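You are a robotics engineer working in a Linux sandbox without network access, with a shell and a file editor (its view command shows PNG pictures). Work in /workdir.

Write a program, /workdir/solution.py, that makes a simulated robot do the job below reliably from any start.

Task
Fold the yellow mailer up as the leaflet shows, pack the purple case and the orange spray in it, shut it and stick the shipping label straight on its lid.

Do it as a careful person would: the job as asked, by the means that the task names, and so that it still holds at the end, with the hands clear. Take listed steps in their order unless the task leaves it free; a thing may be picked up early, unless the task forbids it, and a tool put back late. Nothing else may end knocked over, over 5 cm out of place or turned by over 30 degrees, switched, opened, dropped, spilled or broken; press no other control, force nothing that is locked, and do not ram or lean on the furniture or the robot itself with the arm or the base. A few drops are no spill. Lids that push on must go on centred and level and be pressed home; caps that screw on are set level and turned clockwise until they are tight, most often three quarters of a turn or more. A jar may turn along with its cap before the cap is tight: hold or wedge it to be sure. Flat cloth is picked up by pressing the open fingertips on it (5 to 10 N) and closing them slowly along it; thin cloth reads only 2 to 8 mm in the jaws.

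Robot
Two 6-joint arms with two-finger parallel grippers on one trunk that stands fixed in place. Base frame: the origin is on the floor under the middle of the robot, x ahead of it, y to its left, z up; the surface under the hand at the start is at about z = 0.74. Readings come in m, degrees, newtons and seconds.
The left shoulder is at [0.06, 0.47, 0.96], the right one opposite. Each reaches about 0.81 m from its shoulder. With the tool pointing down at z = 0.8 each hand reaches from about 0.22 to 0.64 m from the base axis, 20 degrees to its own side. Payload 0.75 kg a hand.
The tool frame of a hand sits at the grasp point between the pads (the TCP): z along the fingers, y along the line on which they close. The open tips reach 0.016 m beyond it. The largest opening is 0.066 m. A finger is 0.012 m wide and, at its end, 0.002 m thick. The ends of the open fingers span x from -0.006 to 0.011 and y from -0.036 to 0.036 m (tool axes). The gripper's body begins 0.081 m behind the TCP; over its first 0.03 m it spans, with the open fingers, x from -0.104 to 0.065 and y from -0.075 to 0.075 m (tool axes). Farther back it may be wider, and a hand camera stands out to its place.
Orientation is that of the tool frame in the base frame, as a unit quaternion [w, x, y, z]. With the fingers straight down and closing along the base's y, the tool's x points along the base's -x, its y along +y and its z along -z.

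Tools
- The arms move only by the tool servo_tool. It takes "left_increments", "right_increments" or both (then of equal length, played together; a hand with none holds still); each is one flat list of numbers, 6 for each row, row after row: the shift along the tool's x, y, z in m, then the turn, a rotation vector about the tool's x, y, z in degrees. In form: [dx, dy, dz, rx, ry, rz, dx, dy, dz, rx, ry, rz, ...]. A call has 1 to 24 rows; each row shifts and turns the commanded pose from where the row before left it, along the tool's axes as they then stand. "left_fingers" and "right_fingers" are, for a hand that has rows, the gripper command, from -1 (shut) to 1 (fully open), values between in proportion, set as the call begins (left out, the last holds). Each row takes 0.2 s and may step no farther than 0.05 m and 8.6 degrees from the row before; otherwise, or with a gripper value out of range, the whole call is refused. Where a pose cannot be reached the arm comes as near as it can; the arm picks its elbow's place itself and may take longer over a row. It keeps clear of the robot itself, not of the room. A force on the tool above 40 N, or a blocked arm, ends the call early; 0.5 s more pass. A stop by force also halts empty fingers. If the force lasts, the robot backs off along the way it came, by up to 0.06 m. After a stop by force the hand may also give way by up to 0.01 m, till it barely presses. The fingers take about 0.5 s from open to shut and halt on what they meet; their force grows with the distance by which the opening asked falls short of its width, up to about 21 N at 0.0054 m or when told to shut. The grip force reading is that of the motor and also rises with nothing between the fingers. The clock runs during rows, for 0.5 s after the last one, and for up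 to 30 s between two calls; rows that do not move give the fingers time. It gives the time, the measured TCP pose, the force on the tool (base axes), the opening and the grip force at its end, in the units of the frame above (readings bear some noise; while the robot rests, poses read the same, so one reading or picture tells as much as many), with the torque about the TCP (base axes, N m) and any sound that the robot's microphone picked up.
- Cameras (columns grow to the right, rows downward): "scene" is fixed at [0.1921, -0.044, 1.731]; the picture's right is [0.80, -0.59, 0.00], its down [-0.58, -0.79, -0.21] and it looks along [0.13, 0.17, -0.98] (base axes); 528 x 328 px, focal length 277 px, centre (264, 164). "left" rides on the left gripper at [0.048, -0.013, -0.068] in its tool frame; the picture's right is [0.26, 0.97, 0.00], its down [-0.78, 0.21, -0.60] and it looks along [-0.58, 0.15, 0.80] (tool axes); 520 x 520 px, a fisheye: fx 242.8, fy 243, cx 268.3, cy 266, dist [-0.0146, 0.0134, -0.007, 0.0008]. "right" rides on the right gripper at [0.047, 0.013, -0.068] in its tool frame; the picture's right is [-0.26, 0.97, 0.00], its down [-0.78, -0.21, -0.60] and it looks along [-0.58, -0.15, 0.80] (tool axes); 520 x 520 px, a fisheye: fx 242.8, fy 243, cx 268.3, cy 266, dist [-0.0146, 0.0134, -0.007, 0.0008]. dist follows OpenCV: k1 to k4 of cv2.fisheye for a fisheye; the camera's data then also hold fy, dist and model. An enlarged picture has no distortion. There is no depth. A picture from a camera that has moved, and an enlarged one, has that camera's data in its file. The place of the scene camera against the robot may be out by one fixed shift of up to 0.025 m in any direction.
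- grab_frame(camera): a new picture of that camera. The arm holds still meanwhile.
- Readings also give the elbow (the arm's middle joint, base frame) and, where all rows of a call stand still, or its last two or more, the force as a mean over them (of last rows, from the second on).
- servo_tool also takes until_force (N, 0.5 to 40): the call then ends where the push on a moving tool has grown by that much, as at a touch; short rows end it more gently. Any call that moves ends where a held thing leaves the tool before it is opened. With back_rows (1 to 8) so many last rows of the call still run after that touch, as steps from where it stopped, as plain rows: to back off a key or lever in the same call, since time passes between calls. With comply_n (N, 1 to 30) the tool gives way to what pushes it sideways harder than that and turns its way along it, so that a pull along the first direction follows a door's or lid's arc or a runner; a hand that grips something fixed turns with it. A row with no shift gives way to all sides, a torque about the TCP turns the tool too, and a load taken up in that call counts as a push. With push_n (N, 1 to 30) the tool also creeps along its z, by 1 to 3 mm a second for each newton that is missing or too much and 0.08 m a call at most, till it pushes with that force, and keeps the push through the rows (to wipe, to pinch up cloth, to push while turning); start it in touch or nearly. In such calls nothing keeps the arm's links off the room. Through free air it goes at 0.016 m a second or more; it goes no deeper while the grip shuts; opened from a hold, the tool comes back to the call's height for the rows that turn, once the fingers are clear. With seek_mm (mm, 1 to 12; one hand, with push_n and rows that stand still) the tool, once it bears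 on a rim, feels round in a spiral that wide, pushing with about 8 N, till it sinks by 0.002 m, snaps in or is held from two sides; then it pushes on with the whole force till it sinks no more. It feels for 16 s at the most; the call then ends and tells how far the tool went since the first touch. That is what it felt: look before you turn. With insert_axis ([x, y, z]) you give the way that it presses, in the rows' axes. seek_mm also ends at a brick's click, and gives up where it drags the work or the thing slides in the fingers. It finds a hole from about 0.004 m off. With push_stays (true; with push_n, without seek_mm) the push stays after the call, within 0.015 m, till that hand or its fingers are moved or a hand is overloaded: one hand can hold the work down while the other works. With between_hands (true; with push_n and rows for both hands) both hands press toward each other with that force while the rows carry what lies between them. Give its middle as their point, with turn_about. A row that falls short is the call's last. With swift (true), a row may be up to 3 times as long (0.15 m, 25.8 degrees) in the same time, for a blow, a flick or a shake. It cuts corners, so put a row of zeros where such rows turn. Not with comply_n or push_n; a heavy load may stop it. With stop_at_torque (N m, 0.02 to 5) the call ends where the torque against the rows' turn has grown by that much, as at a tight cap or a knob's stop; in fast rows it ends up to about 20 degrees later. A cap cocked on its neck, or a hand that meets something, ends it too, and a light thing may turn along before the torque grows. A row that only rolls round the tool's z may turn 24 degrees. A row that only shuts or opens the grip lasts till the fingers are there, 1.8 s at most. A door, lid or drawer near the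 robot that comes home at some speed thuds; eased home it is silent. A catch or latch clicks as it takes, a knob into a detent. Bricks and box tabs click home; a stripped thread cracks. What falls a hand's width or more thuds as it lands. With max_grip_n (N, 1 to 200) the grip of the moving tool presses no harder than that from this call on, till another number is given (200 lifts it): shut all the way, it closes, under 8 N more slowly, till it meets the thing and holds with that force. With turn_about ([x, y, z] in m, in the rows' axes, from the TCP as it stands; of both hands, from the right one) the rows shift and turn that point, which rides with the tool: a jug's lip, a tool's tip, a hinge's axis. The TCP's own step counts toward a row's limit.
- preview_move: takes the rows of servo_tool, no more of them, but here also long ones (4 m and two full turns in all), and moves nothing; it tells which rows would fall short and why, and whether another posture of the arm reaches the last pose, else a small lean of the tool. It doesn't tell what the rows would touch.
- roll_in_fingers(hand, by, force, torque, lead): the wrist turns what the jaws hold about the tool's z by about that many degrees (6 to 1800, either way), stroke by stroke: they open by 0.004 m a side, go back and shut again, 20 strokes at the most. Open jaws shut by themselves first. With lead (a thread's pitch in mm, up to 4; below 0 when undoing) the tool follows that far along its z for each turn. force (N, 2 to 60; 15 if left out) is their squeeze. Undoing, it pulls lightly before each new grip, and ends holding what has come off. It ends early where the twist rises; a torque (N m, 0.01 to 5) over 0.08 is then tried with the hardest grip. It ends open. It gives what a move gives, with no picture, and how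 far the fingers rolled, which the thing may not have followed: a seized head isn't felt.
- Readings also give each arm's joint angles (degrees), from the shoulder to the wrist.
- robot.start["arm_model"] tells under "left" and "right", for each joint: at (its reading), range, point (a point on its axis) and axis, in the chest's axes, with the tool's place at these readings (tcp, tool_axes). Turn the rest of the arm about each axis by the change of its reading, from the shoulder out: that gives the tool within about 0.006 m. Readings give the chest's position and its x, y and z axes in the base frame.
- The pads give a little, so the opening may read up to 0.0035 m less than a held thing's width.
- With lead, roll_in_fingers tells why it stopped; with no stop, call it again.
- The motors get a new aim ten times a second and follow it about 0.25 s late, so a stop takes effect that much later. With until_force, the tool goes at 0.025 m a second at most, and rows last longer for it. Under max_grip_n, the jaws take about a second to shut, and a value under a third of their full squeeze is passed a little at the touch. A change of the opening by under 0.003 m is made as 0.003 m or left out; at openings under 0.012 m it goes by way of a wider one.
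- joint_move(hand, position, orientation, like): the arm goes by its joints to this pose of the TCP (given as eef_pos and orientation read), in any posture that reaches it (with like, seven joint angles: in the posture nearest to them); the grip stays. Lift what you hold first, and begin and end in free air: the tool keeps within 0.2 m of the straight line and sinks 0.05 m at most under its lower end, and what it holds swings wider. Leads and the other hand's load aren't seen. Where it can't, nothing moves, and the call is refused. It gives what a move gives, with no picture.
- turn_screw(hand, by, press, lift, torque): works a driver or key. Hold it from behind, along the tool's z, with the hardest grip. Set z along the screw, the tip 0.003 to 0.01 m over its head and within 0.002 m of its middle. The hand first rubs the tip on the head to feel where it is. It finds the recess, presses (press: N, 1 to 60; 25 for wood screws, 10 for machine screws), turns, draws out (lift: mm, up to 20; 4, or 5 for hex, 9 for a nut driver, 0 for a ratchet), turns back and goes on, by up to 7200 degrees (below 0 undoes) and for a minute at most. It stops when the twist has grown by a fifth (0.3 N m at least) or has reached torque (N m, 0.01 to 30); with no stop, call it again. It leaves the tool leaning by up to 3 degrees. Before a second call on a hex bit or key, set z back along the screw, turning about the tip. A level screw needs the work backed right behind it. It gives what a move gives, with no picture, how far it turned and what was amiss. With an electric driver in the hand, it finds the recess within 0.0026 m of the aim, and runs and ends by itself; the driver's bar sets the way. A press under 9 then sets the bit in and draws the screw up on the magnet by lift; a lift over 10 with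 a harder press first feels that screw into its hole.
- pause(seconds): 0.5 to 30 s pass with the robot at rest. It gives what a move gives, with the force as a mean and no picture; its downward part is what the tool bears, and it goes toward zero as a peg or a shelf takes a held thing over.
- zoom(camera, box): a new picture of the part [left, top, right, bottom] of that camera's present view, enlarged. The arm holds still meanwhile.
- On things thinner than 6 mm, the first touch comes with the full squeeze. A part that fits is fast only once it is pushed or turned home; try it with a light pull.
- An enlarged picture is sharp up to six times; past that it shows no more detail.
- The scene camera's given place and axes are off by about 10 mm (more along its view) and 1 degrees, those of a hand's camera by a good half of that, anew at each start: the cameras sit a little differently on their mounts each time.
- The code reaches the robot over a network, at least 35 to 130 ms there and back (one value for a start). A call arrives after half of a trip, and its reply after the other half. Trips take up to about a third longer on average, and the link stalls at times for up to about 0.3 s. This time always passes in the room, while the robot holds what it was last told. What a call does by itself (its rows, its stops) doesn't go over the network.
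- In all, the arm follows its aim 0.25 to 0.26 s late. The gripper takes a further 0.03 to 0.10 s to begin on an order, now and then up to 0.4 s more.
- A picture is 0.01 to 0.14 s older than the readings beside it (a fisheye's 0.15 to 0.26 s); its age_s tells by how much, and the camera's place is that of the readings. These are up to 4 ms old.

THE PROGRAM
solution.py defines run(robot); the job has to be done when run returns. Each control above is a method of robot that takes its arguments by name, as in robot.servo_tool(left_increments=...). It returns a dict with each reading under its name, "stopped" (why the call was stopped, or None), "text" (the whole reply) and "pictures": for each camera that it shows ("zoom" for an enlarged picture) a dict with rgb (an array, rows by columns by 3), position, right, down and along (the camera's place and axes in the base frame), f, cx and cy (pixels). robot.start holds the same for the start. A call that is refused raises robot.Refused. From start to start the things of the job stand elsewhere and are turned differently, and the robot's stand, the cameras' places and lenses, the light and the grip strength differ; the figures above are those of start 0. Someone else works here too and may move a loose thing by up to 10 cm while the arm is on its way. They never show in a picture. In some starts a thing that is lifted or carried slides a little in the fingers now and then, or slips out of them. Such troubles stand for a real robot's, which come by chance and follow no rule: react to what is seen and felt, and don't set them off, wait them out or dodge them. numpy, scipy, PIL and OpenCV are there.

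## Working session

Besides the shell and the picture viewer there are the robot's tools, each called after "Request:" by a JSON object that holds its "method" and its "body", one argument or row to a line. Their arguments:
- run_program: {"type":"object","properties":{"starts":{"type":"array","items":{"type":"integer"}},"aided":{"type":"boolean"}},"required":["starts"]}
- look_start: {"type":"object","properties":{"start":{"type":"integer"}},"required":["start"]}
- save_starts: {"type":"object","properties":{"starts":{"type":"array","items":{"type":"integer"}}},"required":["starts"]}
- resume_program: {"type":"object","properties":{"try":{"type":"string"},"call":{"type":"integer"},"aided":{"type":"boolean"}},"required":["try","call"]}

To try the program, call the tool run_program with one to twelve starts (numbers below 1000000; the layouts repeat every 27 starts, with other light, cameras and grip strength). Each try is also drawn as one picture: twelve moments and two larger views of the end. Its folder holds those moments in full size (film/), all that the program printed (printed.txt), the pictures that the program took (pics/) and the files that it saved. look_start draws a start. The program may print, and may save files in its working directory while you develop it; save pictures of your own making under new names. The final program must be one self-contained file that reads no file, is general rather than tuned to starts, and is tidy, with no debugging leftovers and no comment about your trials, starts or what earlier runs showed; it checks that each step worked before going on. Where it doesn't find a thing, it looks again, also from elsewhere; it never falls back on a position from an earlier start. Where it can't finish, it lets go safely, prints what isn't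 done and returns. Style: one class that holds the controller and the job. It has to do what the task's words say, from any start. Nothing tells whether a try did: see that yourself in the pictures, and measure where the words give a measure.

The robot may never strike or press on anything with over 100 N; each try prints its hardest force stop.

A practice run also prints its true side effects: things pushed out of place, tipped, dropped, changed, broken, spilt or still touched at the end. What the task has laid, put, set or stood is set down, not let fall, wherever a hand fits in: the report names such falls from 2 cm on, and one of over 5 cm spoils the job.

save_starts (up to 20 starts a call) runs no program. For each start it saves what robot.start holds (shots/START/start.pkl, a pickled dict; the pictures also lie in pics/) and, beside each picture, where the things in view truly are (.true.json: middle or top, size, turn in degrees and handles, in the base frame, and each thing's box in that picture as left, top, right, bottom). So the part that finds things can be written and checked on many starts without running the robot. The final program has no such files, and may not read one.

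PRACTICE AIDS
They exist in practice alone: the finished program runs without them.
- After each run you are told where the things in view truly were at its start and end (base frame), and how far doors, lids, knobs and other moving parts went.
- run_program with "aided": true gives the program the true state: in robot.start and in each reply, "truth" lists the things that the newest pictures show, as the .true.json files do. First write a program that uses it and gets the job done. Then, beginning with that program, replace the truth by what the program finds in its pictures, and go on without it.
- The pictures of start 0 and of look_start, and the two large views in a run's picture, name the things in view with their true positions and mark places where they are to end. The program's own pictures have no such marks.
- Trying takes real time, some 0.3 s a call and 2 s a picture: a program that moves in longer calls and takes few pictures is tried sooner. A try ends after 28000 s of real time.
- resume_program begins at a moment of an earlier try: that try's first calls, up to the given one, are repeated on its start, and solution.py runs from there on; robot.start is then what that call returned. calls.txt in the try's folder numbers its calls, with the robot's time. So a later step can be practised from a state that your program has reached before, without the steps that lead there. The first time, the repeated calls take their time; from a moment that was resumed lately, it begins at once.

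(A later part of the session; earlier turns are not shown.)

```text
truly, parts that move: yellow mailer right outer wall turns from 90 (shut) to 0 (open) degrees: 0 at the start, -0.1 to 90.4 on the way, 89.6 at the end; yellow mailer right wall top turns from 90 (shut) to 0 (open) degrees: -0 at the start, -0 to 99.7 on the way, 82.1 at the end; yellow mailer right inner wall turns from 90 (shut) to 0 (open) degrees: -0 at the start, -0 to 101.2 on the way, 97.2 at the end; yellow mailer right front ear turns from 90 (shut) to 0 (open) degrees: -0 at the start, -61.5 to 141.9 on the way, 89.5 at the end; yellow mailer right back ear turns from 90 (shut) to 0 (open) degrees: 0 at the start, -21.1 to 143.1 on the way, 89.5 at the end; yellow mailer front wall turns from 90 (shut) to 0 (open) degrees: 0 at the start, 0 to 157.4 on the way, 89.4 at the end; yellow mailer left inner wall turns from 90 (shut) to 0 (open) degrees: -0 at the start, -0 to 109.7 on the way, 91 at the end; yellow mailer back wall turns from 90 (shut) to 0 (open) degrees: -0 at the start, -0 to 145.3 on the way, 90.8 at the end
The mailer is folded, packed, shut and labelled.

start 7026: the program ran to its end; ended at 1015 s after 531 calls; force stops 0; side effects: none; picture: runs/116_start7026/film.png
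truly, at the start (base frame, m): yellow mailer middle [0.3, 0.126, 0.749], turned -90.0 degrees; purple case middle [0.486, 0.502, 0.759], turned 137.0 degrees; yellow mailer inside top [0.304, 0.126, 0.751], turned -90.0 degrees; orange spray middle [0.539, 0.398, 0.765], turned -96.0 degrees; shipping label middle [0.41, -0.186, 0.823], turned -90.0 degrees; yellow mailer right outer wall middle [0.3, 0.006, 0.749], turned to 0.0 degrees (shut 90.0, open 0.0); yellow mailer right wall top middle [0.3, -0.029, 0.749], turned to -0.0 degrees (shut 90.0, open 0.0); yellow mailer right front ear middle [0.211, 0.015, 0.749], turned to -0.0 degrees (shut 90.0, open 0.0); yellow mailer right inner wall middle [0.3, -0.063, 0.749], turned to -0.0 degrees (shut 90.0, open 0.0); yellow mailer right back ear middle [0.389, 0.015, 0.749], turned to 0.0 degrees (shut 90.0, open 0.0); yellow mailer front wall middle [0.21, 0.126, 0.749], turned to 0.0 degrees (shut 90.0, open 0.0); yellow mailer back wall middle [0.391, 0.126, 0.749], turned to -0.0 degrees (shut 90.0, open 0.0); yellow mailer left inner wall middle [0.3, 0.315, 0.749], turned to -0.0 degrees (shut 90.0, open 0.0); packing board middle [0.392, 0.126, 0.744], turned -90.0 degrees; yellow mailer left wall top middle [0.3, 0.281, 0.749], turned to -0.0 degrees (shut 90.0, open 0.0); yellow mailer left outer wall middle [0.3, 0.246, 0.749], turned to 0.0 degrees (shut 90.0, open 0.0)
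truly, at the end (base frame, m): yellow mailer inside top [0.411, 0.082, 0.751], turned -90.0 degrees; shipping label middle [0.409, 0.061, 0.812], turned -90.0 degrees; yellow mailer right wall top middle [0.407, -0.004, 0.812], turned to 93.1 degrees (shut 90.0, open 0.0); yellow mailer left wall top middle [0.407, 0.167, 0.813], turned to 81.9 degrees (shut 90.0, open 0.0); yellow mailer right lid wing middle [0.408, 0.007, 0.787], turned to 94.6 degrees (shut 90.0, open 0.0); yellow mailer right outer wall middle [0.407, -0.007, 0.781], turned to 89.6 degrees (shut 90.0, open 0.0); yellow mailer right inner wall middle [0.407, 0.0, 0.781], turned to 86.3 degrees (shut 90.0, open 0.0); yellow mailer left outer wall middle [0.407, 0.17, 0.781], turned to 89.6 degrees (shut 90.0, open 0.0); yellow mailer left inner wall middle [0.407, 0.163, 0.782], turned to 97.3 degrees (shut 90.0, open 0.0); yellow mailer left lid wing middle [0.408, 0.156, 0.787], turned to 95.9 degrees (shut 90.0, open 0.0); yellow mailer lid middle [0.408, 0.082, 0.81], turned to 91.5 degrees (shut 90.0, open 0.0); yellow mailer front wall middle [0.348, 0.082, 0.781], turned to 89.5 degrees (shut 90.0, open 0.0); yellow mailer tuck flap middle [0.351, 0.082, 0.78], turned to 88.1 degrees (shut 90.0, open 0.0); label feeder middle [0.455, -0.186, 0.785], turned -90.0 degrees; yellow mailer back wall middle [0.465, 0.082, 0.781], turned to 90.8 degrees (shut 90.0, open 0.0); packing board middle [0.394, 0.126, 0.744], turned -90.0 degrees
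truly, parts that move: yellow mailer right outer wall turns from 90 (shut) to 0 (open) degrees: 0 at the start, -0.1 to 90.5 on the way, 89.6 at the end; yellow mailer right wall top turns from 90 (shut) to 0 (open) degrees: -0 at the start, -0 to 99.7 on the way, 93.1 at the end; yellow mailer right front ear turns from 90 (shut) to 0 (open) degrees: -0 at the start, -72.2 to 144.3 on the way, 89.5 at the end; yellow mailer right inner wall turns from 90 (shut) to 0 (open) degrees: -0 at the start, -0.1 to 109.1 on the way, 86.3 at the end; yellow mailer right back ear turns from 90 (shut) to 0 (open) degrees: 0 at the start, -20.7 to 144.6 on the way, 89.5 at the end; yellow mailer front wall turns from 90 (shut) to 0 (open) degrees: 0 at the start, 0 to 160.8 on the way, 89.5 at the end; yellow mailer back wall turns from 90 (shut) to 0 (open) degrees: -0 at the start, -0 to 145.2 on the way, 90.8 at the end; yellow mailer left inner wall turns from 90 (shut) to 0 (open) degrees: -0 at the start, -0 to 110.1 on the way, 97.3 at the end
The mailer is folded, packed, shut and labelled.

start 7028: the program ran to its end; ended at 997 s after 535 calls; force stops 0; side effects: none; picture: runs/116_start7028/film.png
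truly, at the start (base frame, m): yellow mailer middle [0.3, 0.176, 0.749], turned -90.0 degrees; purple case middle [0.331, 0.505, 0.759], turned 106.0 degrees; yellow mailer inside top [0.304, 0.176, 0.751], turned -90.0 degrees; orange spray middle [0.537, 0.471, 0.765], turned 31.0 degrees; shipping label middle [0.41, -0.136, 0.823], turned -90.0 degrees; yellow mailer right wall top middle [0.3, 0.021, 0.749], turned to -0.0 degrees (shut 90.0, open 0.0); yellow mailer right inner wall middle [0.3, -0.013, 0.749], turned to -0.0 degrees (shut 90.0, open 0.0); yellow mailer right outer wall middle [0.3, 0.056, 0.749], turned to 0.0 degrees (shut 90.0, open 0.0); yellow mailer right front ear middle [0.211, 0.065, 0.749], turned to -0.0 degrees (shut 90.0, open 0.0); yellow mailer right back ear middle [0.389, 0.065, 0.749], turned to 0.0 degrees (shut 90.0, open 0.0); yellow mailer front wall middle [0.21, 0.176, 0.749], turned to 0.0 degrees (shut 90.0, open 0.0); yellow mailer back wall middle [0.391, 0.176, 0.749], turned to -0.0 degrees (shut 90.0, open 0.0); yellow mailer left inner wall middle [0.3, 0.365, 0.749], turned to -0.0 degrees (shut 90.0, open 0.0); packing board middle [0.392, 0.176, 0.744], turned -90.0 degrees; label feeder middle [0.453, -0.136, 0.785], turned -90.0 degrees; yellow mailer right lid wing middle [0.48, 0.076, 0.749], turned to 0.0 degrees (shut 90.0, open 0.0)
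truly, at the end (base frame, m): yellow mailer middle [0.394, 0.106, 0.749], turned -89.0 degrees; yellow mailer inside top [0.398, 0.106, 0.751], turned -89.0 degrees; shipping label middle [0.396, 0.084, 0.812], turned -90.0 degrees; yellow mailer right wall top middle [0.395, 0.021, 0.813], turned to 82.1 degrees (shut 90.0, open 0.0); yellow mailer left wall top middle [0.393, 0.191, 0.813], turned to 88.8 degrees (shut 90.0, open 0.0); yellow mailer right lid wing middle [0.396, 0.03, 0.787], turned to 92.8 degrees (shut 90.0, open 0.0); yellow mailer right outer wall middle [0.395, 0.017, 0.781], turned to 89.6 degrees (shut 90.0, open 0.0); yellow mailer right inner wall middle [0.395, 0.024, 0.782], turned to 97.2 degrees (shut 90.0, open 0.0); yellow mailer left outer wall middle [0.393, 0.194, 0.781], turned to 89.6 degrees (shut 90.0, open 0.0); yellow mailer left lid wing middle [0.394, 0.181, 0.787], turned to 95.3 degrees (shut 90.0, open 0.0); yellow mailer left inner wall middle [0.393, 0.187, 0.782], turned to 90.5 degrees (shut 90.0, open 0.0); yellow mailer lid middle [0.394, 0.106, 0.81], turned to 91.5 degrees (shut 90.0, open 0.0); yellow mailer front wall middle [0.334, 0.105, 0.781], turned to 89.4 degrees (shut 90.0, open 0.0); yellow mailer tuck flap middle [0.337, 0.105, 0.78], turned to 88.1 degrees (shut 90.0, open 0.0); label feeder middle [0.454, -0.136, 0.785], turned -90.0 degrees; packing board middle [0.393, 0.176, 0.744], turned -90.0 degrees
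truly, parts that move: yellow mailer right wall top turns from 90 (shut) to 0 (open) degrees: -0 at the start, -0 to 99.7 on the way, 82.1 at the end; yellow mailer right inner wall turns from 90 (shut) to 0 (open) degrees: -0 at the start, -0 to 104.6 on the way, 97.2 at the end; yellow mailer right outer wall turns from 90 (shut) to 0 (open) degrees: 0 at the start, -0.1 to 90.4 on the way, 89.6 at the end; yellow mailer right front ear turns from 90 (shut) to 0 (open) degrees: -0 at the start, -66.6 to 141.6 on the way, 89.5 at the end; yellow mailer right back ear turns from 90 (shut) to 0 (open) degrees: 0 at the start, -25.8 to 142.5 on the way, 89.5 at the end; yellow mailer front wall turns from 90 (shut) to 0 (open) degrees: 0 at the start, 0 to 159 on the way, 89.4 at the end; yellow mailer back wall turns from 90 (shut) to 0 (open) degrees: -0 at the start, -0 to 147 on the way, 90.8 at the end; yellow mailer left inner wall turns from 90 (shut) to 0 (open) degrees: -0 at the start, -0 to 109.5 on the way, 90.5 at the end
The mailer is folded, packed, shut and labelled.

start 7030: the program ran to its end; ended at 1002 s after 540 calls; force stops 0; side effects: none; picture: runs/116_start7030/film.png
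truly, at the start (base frame, m): yellow mailer middle [0.35, 0.126, 0.749], turned -90.0 degrees; purple case middle [0.416, 0.429, 0.759], turned 64.0 degrees; yellow mailer inside top [0.354, 0.126, 0.751], turned -90.0 degrees; orange spray middle [0.572, 0.485, 0.765], turned 80.0 degrees; shipping label middle [0.46, -0.186, 0.823], turned -90.0 degrees; yellow mailer right front ear middle [0.261, 0.015, 0.749], turned to -0.0 degrees (shut 90.0, open 0.0); yellow mailer right outer wall middle [0.35, 0.006, 0.749], turned to 0.0 degrees (shut 90.0, open 0.0); yellow mailer right wall top middle [0.35, -0.029, 0.749], turned to -0.0 degrees (shut 90.0, open 0.0); yellow mailer right inner wall middle [0.35, -0.063, 0.749], turned to -0.0 degrees (shut 90.0, open 0.0); yellow mailer front wall middle [0.26, 0.126, 0.749], turned to 0.0 degrees (shut 90.0, open 0.0); yellow mailer right back ear middle [0.439, 0.015, 0.749], turned to 0.0 degrees (shut 90.0, open 0.0); yellow mailer back wall middle [0.441, 0.126, 0.749], turned to -0.0 degrees (shut 90.0, open 0.0); packing board middle [0.442, 0.126, 0.744], turned -90.0 degrees; yellow mailer left front ear middle [0.261, 0.237, 0.749], turned to -0.0 degrees (shut 90.0, open 0.0); yellow mailer right lid wing middle [0.53, 0.026, 0.749], turned to 0.0 degrees (shut 90.0, open 0.0); yellow mailer left outer wall middle [0.35, 0.246, 0.749], turned to 0.0 degrees (shut 90.0, open 0.0)
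truly, at the end (base frame, m): yellow mailer inside top [0.401, 0.09, 0.751], turned -89.0 degrees; shipping label middle [0.399, 0.067, 0.812], turned -89.0 degrees; yellow mailer right wall top middle [0.398, 0.005, 0.813], turned to 80.6 degrees (shut 90.0, open 0.0); yellow mailer left wall top middle [0.396, 0.175, 0.813], turned to 90.1 degrees (shut 90.0, open 0.0); yellow mailer right outer wall middle [0.398, 0.002, 0.781], turned to 89.6 degrees (shut 90.0, open 0.0); yellow mailer right lid wing middle [0.399, 0.016, 0.787], turned to 96.2 degrees (shut 90.0, open 0.0); yellow mailer right inner wall middle [0.398, 0.009, 0.783], turned to 98.6 degrees (shut 90.0, open 0.0); yellow mailer left outer wall middle [0.396, 0.179, 0.781], turned to 89.6 degrees (shut 90.0, open 0.0); yellow mailer left lid wing middle [0.397, 0.165, 0.787], turned to 95.6 degrees (shut 90.0, open 0.0); yellow mailer left inner wall middle [0.396, 0.172, 0.781], turned to 89.2 degrees (shut 90.0, open 0.0); yellow mailer lid middle [0.398, 0.09, 0.81], turned to 91.5 degrees (shut 90.0, open 0.0); yellow mailer front wall middle [0.338, 0.09, 0.781], turned to 89.4 degrees (shut 90.0, open 0.0); yellow mailer tuck flap middle [0.341, 0.09, 0.78], turned to 88.1 degrees (shut 90.0, open 0.0); yellow mailer back wall middle [0.455, 0.091, 0.781], turned to 90.8 degrees (shut 90.0, open 0.0); packing board middle [0.443, 0.126, 0.744], turned -90.0 degrees; label feeder middle [0.504, -0.186, 0.785], turned -90.0 degrees
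truly, parts that move: yellow mailer right front ear turns from 90 (shut) to 0 (open) degrees: -0 at the start, -70.5 to 142.4 on the way, 89.5 at the end; yellow mailer right outer wall turns from 90 (shut) to 0 (open) degrees: 0 at the start, -0.1 to 90.5 on the way, 89.6 at the end; yellow mailer right wall top turns from 90 (shut) to 0 (open) degrees: -0 at the start, -0 to 99.8 on the way, 80.6 at the end; yellow mailer right inner wall turns from 90 (shut) to 0 (open) degrees: -0 at the start, -0 to 110.2 on the way, 98.6 at the end; yellow mailer front wall turns from 90 (shut) to 0 (open) degrees: 0 at the start, 0 to 160.2 on the way, 89.4 at the end; yellow mailer right back ear turns from 90 (shut) to 0 (open) degrees: 0 at the start, -26.5 to 142 on the way, 89.5 at the end; yellow mailer back wall turns from 90 (shut) to 0 (open) degrees: -0 at the start, -0 to 147.2 on the way, 90.8 at the end; yellow mailer left front ear turns from 90 (shut) to 0 (open) degrees: -0 at the start, -70.5 to 139.9 on the way, 89.5 at the end
The mailer is folded, packed, shut and labelled.

start 7032: the program ran to its end; ended at 986 s after 530 calls; force stops 0; side effects: none; picture: runs/116_start7032/film.png
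truly, at the start (base frame, m): yellow mailer middle [0.3, 0.076, 0.749], turned -90.0 degrees; purple case middle [0.326, 0.393, 0.759], turned 115.0 degrees; yellow mailer inside top [0.304, 0.076, 0.751], turned -90.0 degrees; orange spray middle [0.539, 0.349, 0.765], turned -96.0 degrees; shipping label middle [0.41, -0.236, 0.823], turned -90.0 degrees; yellow mailer right back ear middle [0.389, -0.035, 0.749], turned to 0.0 degrees (shut 90.0, open 0.0); yellow mailer right outer wall middle [0.3, -0.044, 0.749], turned to 0.0 degrees (shut 90.0, open 0.0); yellow mailer right wall top middle [0.3, -0.079, 0.749], turned to -0.0 degrees (shut 90.0, open 0.0); yellow mailer right inner wall middle [0.3, -0.113, 0.749], turned to -0.0 degrees (shut 90.0, open 0.0); yellow mailer back wall middle [0.391, 0.076, 0.749], turned to -0.0 degrees (shut 90.0, open 0.0); yellow mailer right lid wing middle [0.48, -0.024, 0.749], turned to 0.0 degrees (shut 90.0, open 0.0); packing board middle [0.392, 0.076, 0.744], turned -90.0 degrees; yellow mailer right front ear middle [0.211, -0.035, 0.749], turned to -0.0 degrees (shut 90.0, open 0.0); yellow mailer lid middle [0.479, 0.076, 0.749], turned to 0.0 degrees (shut 90.0, open 0.0); label feeder middle [0.453, -0.236, 0.785], turned -90.0 degrees; yellow mailer front wall middle [0.21, 0.076, 0.749], turned to 0.0 degrees (shut 90.0, open 0.0)
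truly, at the end (base frame, m): yellow mailer inside top [0.395, 0.089, 0.751], turned -90.0 degrees; shipping label middle [0.391, 0.069, 0.812], turned -90.0 degrees; yellow mailer right wall top middle [0.39, 0.004, 0.813], turned to 81.9 degrees (shut 90.0, open 0.0); yellow mailer left wall top middle [0.391, 0.174, 0.813], turned to 89.0 degrees (shut 90.0, open 0.0); yellow mailer right lid wing middle [0.391, 0.014, 0.787], turned to 95.5 degrees (shut 90.0, open 0.0); yellow mailer right outer wall middle [0.39, 0.001, 0.781], turned to 89.6 degrees (shut 90.0, open 0.0); yellow mailer right inner wall middle [0.39, 0.008, 0.782], turned to 97.4 degrees (shut 90.0, open 0.0); yellow mailer left outer wall middle [0.391, 0.178, 0.781], turned to 89.6 degrees (shut 90.0, open 0.0); yellow mailer left lid wing middle [0.392, 0.164, 0.787], turned to 94.8 degrees (shut 90.0, open 0.0); yellow mailer left inner wall middle [0.391, 0.17, 0.782], turned to 90.4 degrees (shut 90.0, open 0.0); yellow mailer lid middle [0.391, 0.089, 0.81], turned to 91.5 degrees (shut 90.0, open 0.0); yellow mailer front wall middle [0.331, 0.09, 0.781], turned to 89.4 degrees (shut 90.0, open 0.0); yellow mailer tuck flap middle [0.334, 0.089, 0.78], turned to 88.1 degrees (shut 90.0, open 0.0); yellow mailer back wall middle [0.449, 0.089, 0.781], turned to 90.8 degrees (shut 90.0, open 0.0); packing board middle [0.393, 0.076, 0.744], turned -90.0 degrees; label feeder middle [0.455, -0.236, 0.785], turned -90.0 degrees
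truly, parts that move: yellow mailer right back ear turns from 90 (shut) to 0 (open) degrees: 0 at the start, -26.8 to 155.7 on the way, 89.5 at the end; yellow mailer right outer wall turns from 90 (shut) to 0 (open) degrees: 0 at the start, -0.1 to 90.5 on the way, 89.6 at the end; yellow mailer right wall top turns from 90 (shut) to 0 (open) degrees: -0 at the start, -0 to 99.4 on the way, 81.9 at the end; yellow mailer right inner wall turns from 90 (shut) to 0 (open) degrees: -0 at the start, -0.1 to 109.3 on the way, 97.4 at the end; yellow mailer back wall turns from 90 (shut) to 0 (open) degrees: -0 at the start, -0 to 147.3 on the way, 90.8 at the end; yellow mailer right lid wing turns from 90 (shut) to 0 (open) degrees: 0 at the start, -1.5 to 162.7 on the way, 95.5 at the end; yellow mailer right front ear turns from 90 (shut) to 0 (open) degrees: -0 at the start, -67.2 to 141.6 on the way, 89.5 at the end; yellow mailer lid turns from 90 (shut) to 0 (open) degrees: 0 at the start, -53 to 91.5 on the way, 91.5 at the end
The mailer is folded, packed, shut and labelled.

start 7034: the program ran to its end; ended at 1035 s after 541 calls; force stops 0; side effects: none; picture: runs/116_start7034/film.png
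truly, at the start (base frame, m): yellow mailer middle [0.3, 0.076, 0.749], turned -90.0 degrees; purple case middle [0.374, 0.408, 0.759], turned 171.0 degrees; yellow mailer inside top [0.304, 0.076, 0.751], turned -90.0 degrees; orange spray middle [0.539, 0.349, 0.765], turned -96.0 degrees; shipping label middle [0.41, -0.236, 0.823], turned -90.0 degrees; yellow mailer left inner wall middle [0.3, 0.265, 0.749], turned to -0.0 degrees (shut 90.0, open 0.0); yellow mailer right outer wall middle [0.3, -0.044, 0.749], turned to 0.0 degrees (shut 90.0, open 0.0); yellow mailer right wall top middle [0.3, -0.079, 0.749], turned to -0.0 degrees (shut 90.0, open 0.0); yellow mailer right front ear middle [0.211, -0.035, 0.749], turned to -0.0 degrees (shut 90.0, open 0.0); yellow mailer left wall top middle [0.3, 0.231, 0.749], turned to -0.0 degrees (shut 90.0, open 0.0); yellow mailer right inner wall middle [0.3, -0.113, 0.749], turned to -0.0 degrees (shut 90.0, open 0.0); yellow mailer right back ear middle [0.389, -0.035, 0.749], turned to 0.0 degrees (shut 90.0, open 0.0); yellow mailer left outer wall middle [0.3, 0.196, 0.749], turned to 0.0 degrees (shut 90.0, open 0.0); yellow mailer front wall middle [0.21, 0.076, 0.749], turned to 0.0 degrees (shut 90.0, open 0.0); yellow mailer left back ear middle [0.389, 0.187, 0.749], turned to 0.0 degrees (shut 90.0, open 0.0); yellow mailer back wall middle [0.391, 0.076, 0.749], turned to -0.0 degrees (shut 90.0, open 0.0)
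truly, at the end (base frame, m): yellow mailer inside top [0.391, 0.105, 0.751], turned -83.0 degrees; shipping label middle [0.391, 0.084, 0.812], turned -82.0 degrees; yellow mailer right wall top middle [0.397, 0.02, 0.813], turned to 85.9 degrees (shut 90.0, open 0.0); yellow mailer left wall top middle [0.377, 0.19, 0.812], turned to 93.1 degrees (shut 90.0, open 0.0); yellow mailer right lid wing middle [0.397, 0.028, 0.787], turned to 89.1 degrees (shut 90.0, open 0.0); yellow mailer right outer wall middle [0.397, 0.017, 0.781], turned to 89.6 degrees (shut 90.0, open 0.0); yellow mailer right inner wall middle [0.397, 0.024, 0.782], turned to 93.4 degrees (shut 90.0, open 0.0); yellow mailer left outer wall middle [0.377, 0.193, 0.781], turned to 89.6 degrees (shut 90.0, open 0.0); yellow mailer left lid wing middle [0.379, 0.181, 0.787], turned to 90.6 degrees (shut 90.0, open 0.0); yellow mailer left inner wall middle [0.378, 0.186, 0.781], turned to 86.3 degrees (shut 90.0, open 0.0); yellow mailer lid middle [0.388, 0.105, 0.81], turned to 91.5 degrees (shut 90.0, open 0.0); yellow mailer front wall middle [0.328, 0.098, 0.781], turned to 89.4 degrees (shut 90.0, open 0.0); yellow mailer tuck flap middle [0.331, 0.098, 0.78], turned to 88.1 degrees (shut 90.0, open 0.0); packing board middle [0.394, 0.076, 0.744], turned -90.0 degrees; yellow mailer back wall middle [0.445, 0.112, 0.781], turned to 90.8 degrees (shut 90.0, open 0.0); label feeder middle [0.455, -0.236, 0.785], turned -90.0 degrees
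truly, parts that move: yellow mailer left inner wall turns from 90 (shut) to 0 (open) degrees: -0 at the start, -0 to 111.3 on the way, 86.3 at the end; yellow mailer right outer wall turns from 90 (shut) to 0 (open) degrees: 0 at the start, -0.1 to 90.5 on the way, 89.6 at the end; yellow mailer right wall top turns from 90 (shut) to 0 (open) degrees: -0 at the start, -0 to 99.6 on the way, 85.9 at the end; yellow mailer right front ear turns from 90 (shut) to 0 (open) degrees: -0 at the start, -64.7 to 141.9 on the way, 89.5 at the end; yellow mailer left wall top turns from 90 (shut) to 0 (open) degrees: -0 at the start, -0 to 99.7 on the way, 93.1 at the end; yellow mailer right inner wall turns from 90 (shut) to 0 (open) degrees: -0 at the start, -0.1 to 109.2 on the way, 93.4 at the end; yellow mailer right back ear turns from 90 (shut) to 0 (open) degrees: 0 at the start, -23.9 to 147.8 on the way, 89.5 at the end; yellow mailer left outer wall turns from 90 (shut) to 0 (open) degrees: 0 at the start, -0.1 to 90.5 on the way, 89.6 at the end
The mailer is folded, packed, shut and labelled.

start 7036: the program ran to its end; ended at 1010 s after 531 calls; force stops 0; side effects: none; picture: runs/116_start7036/film.png
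truly, at the start (base frame, m): yellow mailer middle [0.3, 0.076, 0.749], turned -90.0 degrees; purple case middle [0.408, 0.438, 0.759], turned -70.0 degrees; yellow mailer inside top [0.304, 0.076, 0.751], turned -90.0 degrees; orange spray middle [0.537, 0.373, 0.765], turned 25.0 degrees; shipping label middle [0.41, -0.236, 0.823], turned -90.0 degrees; yellow mailer right outer wall middle [0.3, -0.044, 0.749], turned to 0.0 degrees (shut 90.0, open 0.0); yellow mailer right wall top middle [0.3, -0.079, 0.749], turned to -0.0 degrees (shut 90.0, open 0.0); yellow mailer right front ear middle [0.211, -0.035, 0.749], turned to -0.0 degrees (shut 90.0, open 0.0); yellow mailer right inner wall middle [0.3, -0.113, 0.749], turned to -0.0 degrees (shut 90.0, open 0.0); yellow mailer right back ear middle [0.389, -0.035, 0.749], turned to 0.0 degrees (shut 90.0, open 0.0); yellow mailer front wall middle [0.21, 0.076, 0.749], turned to 0.0 degrees (shut 90.0, open 0.0); yellow mailer back wall middle [0.391, 0.076, 0.749], turned to -0.0 degrees (shut 90.0, open 0.0); yellow mailer left inner wall middle [0.3, 0.265, 0.749], turned to -0.0 degrees (shut 90.0, open 0.0); packing board middle [0.392, 0.076, 0.744], turned -90.0 degrees; yellow mailer left wall top middle [0.3, 0.231, 0.749], turned to -0.0 degrees (shut 90.0, open 0.0); yellow mailer left outer wall middle [0.3, 0.196, 0.749], turned to 0.0 degrees (shut 90.0, open 0.0)
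truly, at the end (base frame, m): yellow mailer inside top [0.397, 0.094, 0.751], turned -89.0 degrees; shipping label middle [0.395, 0.075, 0.812], turned -89.0 degrees; yellow mailer right wall top middle [0.394, 0.009, 0.813], turned to 81.5 degrees (shut 90.0, open 0.0); yellow mailer left wall top middle [0.391, 0.179, 0.813], turned to 88.3 degrees (shut 90.0, open 0.0); yellow mailer right lid wing middle [0.395, 0.019, 0.787], turned to 95.1 degrees (shut 90.0, open 0.0); yellow mailer right outer wall middle [0.394, 0.006, 0.781], turned to 89.6 degrees (shut 90.0, open 0.0); yellow mailer right inner wall middle [0.394, 0.013, 0.782], turned to 97.7 degrees (shut 90.0, open 0.0); yellow mailer left outer wall middle [0.391, 0.183, 0.781], turned to 89.6 degrees (shut 90.0, open 0.0); yellow mailer left lid wing middle [0.392, 0.169, 0.787], turned to 94.4 degrees (shut 90.0, open 0.0); yellow mailer left inner wall middle [0.391, 0.176, 0.782], turned to 91.0 degrees (shut 90.0, open 0.0); yellow mailer lid middle [0.393, 0.094, 0.81], turned to 91.5 degrees (shut 90.0, open 0.0); yellow mailer front wall middle [0.333, 0.093, 0.781], turned to 89.4 degrees (shut 90.0, open 0.0); yellow mailer tuck flap middle [0.336, 0.093, 0.78], turned to 88.1 degrees (shut 90.0, open 0.0); packing board middle [0.393, 0.076, 0.744], turned -90.0 degrees; yellow mailer back wall middle [0.451, 0.095, 0.781], turned to 90.8 degrees (shut 90.0, open 0.0); label feeder middle [0.454, -0.236, 0.785], turned -90.0 degrees
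truly, parts that move: yellow mailer right outer wall turns from 90 (shut) to 0 (open) degrees: 0 at the start, -0.1 to 90.5 on the way, 89.6 at the end; yellow mailer right wall top turns from 90 (shut) to 0 (open) degrees: -0 at the start, -0 to 99.7 on the way, 81.5 at the end; yellow mailer right front ear turns from 90 (shut) to 0 (open) degrees: -0 at the start, -52.8 to 144.9 on the way, 89.5 at the end; yellow mailer right inner wall turns from 90 (shut) to 0 (open) degrees: -0 at the start, -0 to 110.5 on the way, 97.7 at the end; yellow mailer right back ear turns from 90 (shut) to 0 (open) degrees: 0 at the start, -22.5 to 144.3 on the way, 89.5 at the end; yellow mailer front wall turns from 90 (shut) to 0 (open) degrees: 0 at the start, 0 to 154.8 on the way, 89.4 at the end; yellow mailer back wall turns from 90 (shut) to 0 (open) degrees: -0 at the start, -0 to 145.9 on the way, 90.8 at the end; yellow mailer left inner wall turns from 90 (shut) to 0 (open) degrees: -0 at the start, -0 to 110.5 on the way, 91 at the end
The mailer is folded, packed, shut and labelled.

start 7038: the program ran to its end; ended at 1061 s after 531 calls; force stops 0; side effects: none; picture: runs/116_start7038/film.png
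truly, at the start (base frame, m): yellow mailer middle [0.3, 0.076, 0.749], turned -90.0 degrees; purple case middle [0.467, 0.449, 0.759], turned 133.0 degrees; yellow mailer inside top [0.304, 0.076, 0.751], turned -90.0 degrees; orange spray middle [0.539, 0.349, 0.765], turned -96.0 degrees; shipping label middle [0.41, -0.236, 0.823], turned -90.0 degrees; yellow mailer right outer wall middle [0.3, -0.044, 0.749], turned to 0.0 degrees (shut 90.0, open 0.0); yellow mailer right wall top middle [0.3, -0.079, 0.749], turned to -0.0 degrees (shut 90.0, open 0.0); yellow mailer right front ear middle [0.211, -0.035, 0.749], turned to -0.0 degrees (shut 90.0, open 0.0); yellow mailer right inner wall middle [0.3, -0.113, 0.749], turned to -0.0 degrees (shut 90.0, open 0.0); yellow mailer right back ear middle [0.389, -0.035, 0.749], turned to 0.0 degrees (shut 90.0, open 0.0); yellow mailer front wall middle [0.21, 0.076, 0.749], turned to 0.0 degrees (shut 90.0, open 0.0); yellow mailer back wall middle [0.391, 0.076, 0.749], turned to -0.0 degrees (shut 90.0, open 0.0); packing board middle [0.392, 0.076, 0.744], turned -90.0 degrees; yellow mailer right lid wing middle [0.48, -0.024, 0.749], turned to 0.0 degrees (shut 90.0, open 0.0); yellow mailer lid middle [0.479, 0.076, 0.749], turned to 0.0 degrees (shut 90.0, open 0.0); yellow mailer left outer wall middle [0.3, 0.196, 0.749], turned to 0.0 degrees (shut 90.0, open 0.0)
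truly, at the end (base frame, m): yellow mailer inside top [0.396, 0.088, 0.751], turned -87.0 degrees; shipping label middle [0.393, 0.066, 0.812], turned -86.0 degrees; yellow mailer right wall top middle [0.396, 0.003, 0.813], turned to 85.5 degrees (shut 90.0, open 0.0); yellow mailer left wall top middle [0.388, 0.173, 0.813], turned to 88.5 degrees (shut 90.0, open 0.0); yellow mailer right lid wing middle [0.396, 0.012, 0.787], turned to 93.5 degrees (shut 90.0, open 0.0); yellow mailer right outer wall middle [0.396, -0.001, 0.781], turned to 89.6 degrees (shut 90.0, open 0.0); yellow mailer right inner wall middle [0.396, 0.006, 0.782], turned to 93.8 degrees (shut 90.0, open 0.0); yellow mailer left outer wall middle [0.388, 0.176, 0.781], turned to 89.6 degrees (shut 90.0, open 0.0); yellow mailer left lid wing middle [0.389, 0.163, 0.787], turned to 94.3 degrees (shut 90.0, open 0.0); yellow mailer left inner wall middle [0.388, 0.169, 0.782], turned to 90.9 degrees (shut 90.0, open 0.0); yellow mailer lid middle [0.393, 0.088, 0.81], turned to 91.5 degrees (shut 90.0, open 0.0); yellow mailer front wall middle [0.333, 0.085, 0.781], turned to 89.4 degrees (shut 90.0, open 0.0); yellow mailer tuck flap middle [0.336, 0.085, 0.78], turned to 88.1 degrees (shut 90.0, open 0.0); packing board middle [0.393, 0.076, 0.744], turned -90.0 degrees; yellow mailer back wall middle [0.45, 0.09, 0.781], turned to 90.8 degrees (shut 90.0, open 0.0); label feeder middle [0.455, -0.236, 0.785], turned -90.0 degrees
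truly, parts that move: yellow mailer right outer wall turns from 90 (shut) to 0 (open) degrees: 0 at the start, -0.1 to 90.5 on the way, 89.6 at the end; yellow mailer right wall top turns from 90 (shut) to 0 (open) degrees: -0 at the start, -0 to 99.7 on the way, 85.5 at the end; yellow mailer right front ear turns from 90 (shut) to 0 (open) degrees: -0 at the start, -63.9 to 144.8 on the way, 89.5 at the end; yellow mailer right inner wall turns from 90 (shut) to 0 (open) degrees: -0 at the start, -0.1 to 109 on the way, 93.8 at the end; yellow mailer right back ear turns from 90 (shut) to 0 (open) degrees: 0 at the start, -25.6 to 144.6 on the way, 89.5 at the end; yellow mailer front wall turns from 90 (shut) to 0 (open) degrees: 0 at the start, 0 to 158.2 on the way, 89.4 at the end; yellow mailer back wall turns from 90 (shut) to 0 (open) degrees: -0 at the start, -0 to 146.9 on the way, 90.8 at the end; yellow mailer right lid wing turns from 90 (shut) to 0 (open) degrees: 0 at the start, -2 to 160.1 on the way, 93.5 at the end
The mailer is folded, packed, shut and labelled.

start 7041: the program ran to its end; ended at 1081 s after 570 calls; force stops 0; side effects: none; picture: runs/116_start7041/film.png
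truly, at the start (base frame, m): yellow mailer middle [0.25, 0.176, 0.749], turned -90.0 degrees; purple case middle [0.341, 0.502, 0.759], turned -169.0 degrees; yellow mailer inside top [0.254, 0.176, 0.751], turned -90.0 degrees; orange spray middle [0.489, 0.448, 0.765], turned -96.0 degrees; shipping label middle [0.36, -0.136, 0.823], turned -90.0 degrees; yellow mailer right back ear middle [0.339, 0.065, 0.749], turned to 0.0 degrees (shut 90.0, open 0.0); label feeder middle [0.403, -0.136, 0.785], turned -90.0 degrees; yellow mailer right lid wing middle [0.43, 0.076, 0.749], turned to 0.0 degrees (shut 90.0, open 0.0); yellow mailer right wall top middle [0.25, 0.021, 0.749], turned to -0.0 degrees (shut 90.0, open 0.0); yellow mailer right inner wall middle [0.25, -0.013, 0.749], turned to -0.0 degrees (shut 90.0, open 0.0); yellow mailer right outer wall middle [0.25, 0.056, 0.749], turned to 0.0 degrees (shut 90.0, open 0.0); yellow mailer left back ear middle [0.339, 0.287, 0.749], turned to 0.0 degrees (shut 90.0, open 0.0); yellow mailer left inner wall middle [0.25, 0.365, 0.749], turned to -0.0 degrees (shut 90.0, open 0.0); yellow mailer left wall top middle [0.25, 0.331, 0.749], turned to -0.0 degrees (shut 90.0, open 0.0); yellow mailer back wall middle [0.341, 0.176, 0.749], turned to -0.0 degrees (shut 90.0, open 0.0); yellow mailer left outer wall middle [0.25, 0.296, 0.749], turned to 0.0 degrees (shut 90.0, open 0.0)
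truly, at the end (base frame, m): yellow mailer middle [0.396, 0.106, 0.749], turned -89.0 degrees; yellow mailer inside top [0.4, 0.106, 0.751], turned -89.0 degrees; shipping label middle [0.396, 0.085, 0.812], turned -89.0 degrees; yellow mailer right wall top middle [0.397, 0.02, 0.813], turned to 80.9 degrees (shut 90.0, open 0.0); yellow mailer left wall top middle [0.395, 0.191, 0.812], turned to 91.8 degrees (shut 90.0, open 0.0); yellow mailer right lid wing middle [0.398, 0.03, 0.787], turned to 93.5 degrees (shut 90.0, open 0.0); yellow mailer right outer wall middle [0.397, 0.017, 0.781], turned to 89.6 degrees (shut 90.0, open 0.0); yellow mailer right inner wall middle [0.397, 0.024, 0.783], turned to 98.4 degrees (shut 90.0, open 0.0); yellow mailer left outer wall middle [0.395, 0.194, 0.781], turned to 89.6 degrees (shut 90.0, open 0.0); yellow mailer left lid wing middle [0.396, 0.181, 0.787], turned to 92.8 degrees (shut 90.0, open 0.0); yellow mailer left inner wall middle [0.395, 0.187, 0.781], turned to 87.5 degrees (shut 90.0, open 0.0); label feeder middle [0.404, -0.136, 0.785], turned -90.0 degrees; yellow mailer lid middle [0.397, 0.106, 0.81], turned to 91.5 degrees (shut 90.0, open 0.0); yellow mailer front wall middle [0.337, 0.105, 0.781], turned to 89.4 degrees (shut 90.0, open 0.0); yellow mailer tuck flap middle [0.34, 0.105, 0.78], turned to 88.1 degrees (shut 90.0, open 0.0); packing board middle [0.343, 0.176, 0.744], turned -90.0 degrees
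truly, parts that move: yellow mailer right back ear turns from 90 (shut) to 0 (open) degrees: 0 at the start, -27.8 to 140.4 on the way, 89.5 at the end; yellow mailer right lid wing turns from 90 (shut) to 0 (open) degrees: 0 at the start, -1.8 to 160.1 on the way, 93.5 at the end; yellow mailer right wall top turns from 90 (shut) to 0 (open) degrees: -0 at the start, -0 to 99.7 on the way, 80.9 at the end; yellow mailer right inner wall turns from 90 (shut) to 0 (open) degrees: -0 at the start, -0 to 109.4 on the way, 98.4 at the end; yellow mailer right outer wall turns from 90 (shut) to 0 (open) degrees: 0 at the start, -0.1 to 90.4 on the way, 89.6 at the end; yellow mailer left back ear turns from 90 (shut) to 0 (open) degrees: 0 at the start, -27.8 to 139.9 on the way, 89.5 at the end; yellow mailer left inner wall turns from 90 (shut) to 0 (open) degrees: -0 at the start, -0.1 to 110.2 on the way, 87.5 at the end; yellow mailer left wall top turns from 90 (shut) to 0 (open) degrees: -0 at the start, -0.1 to 99.7 on the way, 91.8 at the end
The mailer is folded, packed, shut and labelled.

start 7043: the program ran to its end; ended at 1041 s after 547 calls; force stops 0; side effects: none; picture: runs/116_start7043/film.png
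truly, at the start (base frame, m): yellow mailer middle [0.249, 0.081, 0.749], turned -90.0 degrees; purple case middle [0.438, 0.457, 0.759], turned 78.0 degrees; yellow mailer inside top [0.253, 0.081, 0.751], turned -90.0 degrees; orange spray middle [0.489, 0.353, 0.765], turned -96.0 degrees; shipping label middle [0.359, -0.232, 0.823], turned -90.0 degrees; yellow mailer right back ear middle [0.338, -0.031, 0.749], turned to 0.0 degrees (shut 90.0, open 0.0); yellow mailer back wall middle [0.34, 0.08, 0.749], turned to -0.0 degrees (shut 90.0, open 0.0); packing board middle [0.341, 0.08, 0.744], turned -90.0 degrees; yellow mailer right lid wing middle [0.429, -0.02, 0.749], turned to 0.0 degrees (shut 90.0, open 0.0); yellow mailer lid middle [0.429, 0.08, 0.749], turned to 0.0 degrees (shut 90.0, open 0.0); yellow mailer right outer wall middle [0.249, -0.039, 0.749], turned to 0.0 degrees (shut 90.0, open 0.0); yellow mailer right wall top middle [0.249, -0.074, 0.749], turned to -0.0 degrees (shut 90.0, open 0.0); yellow mailer right inner wall middle [0.249, -0.109, 0.749], turned to -0.0 degrees (shut 90.0, open 0.0); yellow mailer left back ear middle [0.338, 0.192, 0.749], turned to 0.0 degrees (shut 90.0, open 0.0); yellow mailer tuck flap middle [0.514, 0.08, 0.749], turned to 0.0 degrees (shut 90.0, open 0.0); yellow mailer left lid wing middle [0.429, 0.181, 0.749], turned to 0.0 degrees (shut 90.0, open 0.0)
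truly, at the end (base frame, m): yellow mailer middle [0.401, 0.083, 0.749], turned -92.0 degrees; yellow mailer inside top [0.405, 0.083, 0.751], turned -92.0 degrees; shipping label middle [0.4, 0.059, 0.812], turned -91.0 degrees; yellow mailer right wall top middle [0.398, -0.002, 0.813], turned to 84.5 degrees (shut 90.0, open 0.0); yellow mailer left wall top middle [0.404, 0.168, 0.813], turned to 81.8 degrees (shut 90.0, open 0.0); yellow mailer right lid wing middle [0.399, 0.009, 0.787], turned to 95.6 degrees (shut 90.0, open 0.0); yellow mailer right outer wall middle [0.397, -0.005, 0.781], turned to 89.6 degrees (shut 90.0, open 0.0); yellow mailer right inner wall middle [0.398, 0.002, 0.782], turned to 94.8 degrees (shut 90.0, open 0.0); yellow mailer left outer wall middle [0.404, 0.172, 0.781], turned to 89.6 degrees (shut 90.0, open 0.0); yellow mailer left lid wing middle [0.405, 0.159, 0.787], turned to 92.9 degrees (shut 90.0, open 0.0); yellow mailer left inner wall middle [0.404, 0.165, 0.782], turned to 97.5 degrees (shut 90.0, open 0.0); yellow mailer lid middle [0.401, 0.083, 0.81], turned to 91.5 degrees (shut 90.0, open 0.0); yellow mailer front wall middle [0.342, 0.085, 0.781], turned to 89.4 degrees (shut 90.0, open 0.0); yellow mailer tuck flap middle [0.345, 0.085, 0.78], turned to 88.1 degrees (shut 90.0, open 0.0); label feeder middle [0.403, -0.232, 0.785], turned -90.0 degrees; packing board middle [0.343, 0.08, 0.744], turned -90.0 degrees
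truly, parts that move: yellow mailer right back ear turns from 90 (shut) to 0 (open) degrees: 0 at the start, -25.2 to 143.8 on the way, 89.5 at the end; yellow mailer back wall turns from 90 (shut) to 0 (open) degrees: -0 at the start, -0 to 146.8 on the way, 90.8 at the end; yellow mailer right lid wing turns from 90 (shut) to 0 (open) degrees: 0 at the start, -1.5 to 160.5 on the way, 95.6 at the end; yellow mailer lid turns from 90 (shut) to 0 (open) degrees: 0 at the start, -53.7 to 91.5 on the way, 91.5 at the end; yellow mailer right outer wall turns from 90 (shut) to 0 (open) degrees: 0 at the start, -0.1 to 90.5 on the way, 89.6 at the end; yellow mailer right wall top turns from 90 (shut) to 0 (open) degrees: -0 at the start, -0 to 99.6 on the way, 84.5 at the end; yellow mailer right inner wall turns from 90 (shut) to 0 (open) degrees: -0 at the start, -0 to 109.5 on the way, 94.8 at the end; yellow mailer left back ear turns from 90 (shut) to 0 (open) degrees: 0 at the start, -25.2 to 139.1 on the way, 89.5 at the end
The mailer is folded, packed, shut and labelled.
```

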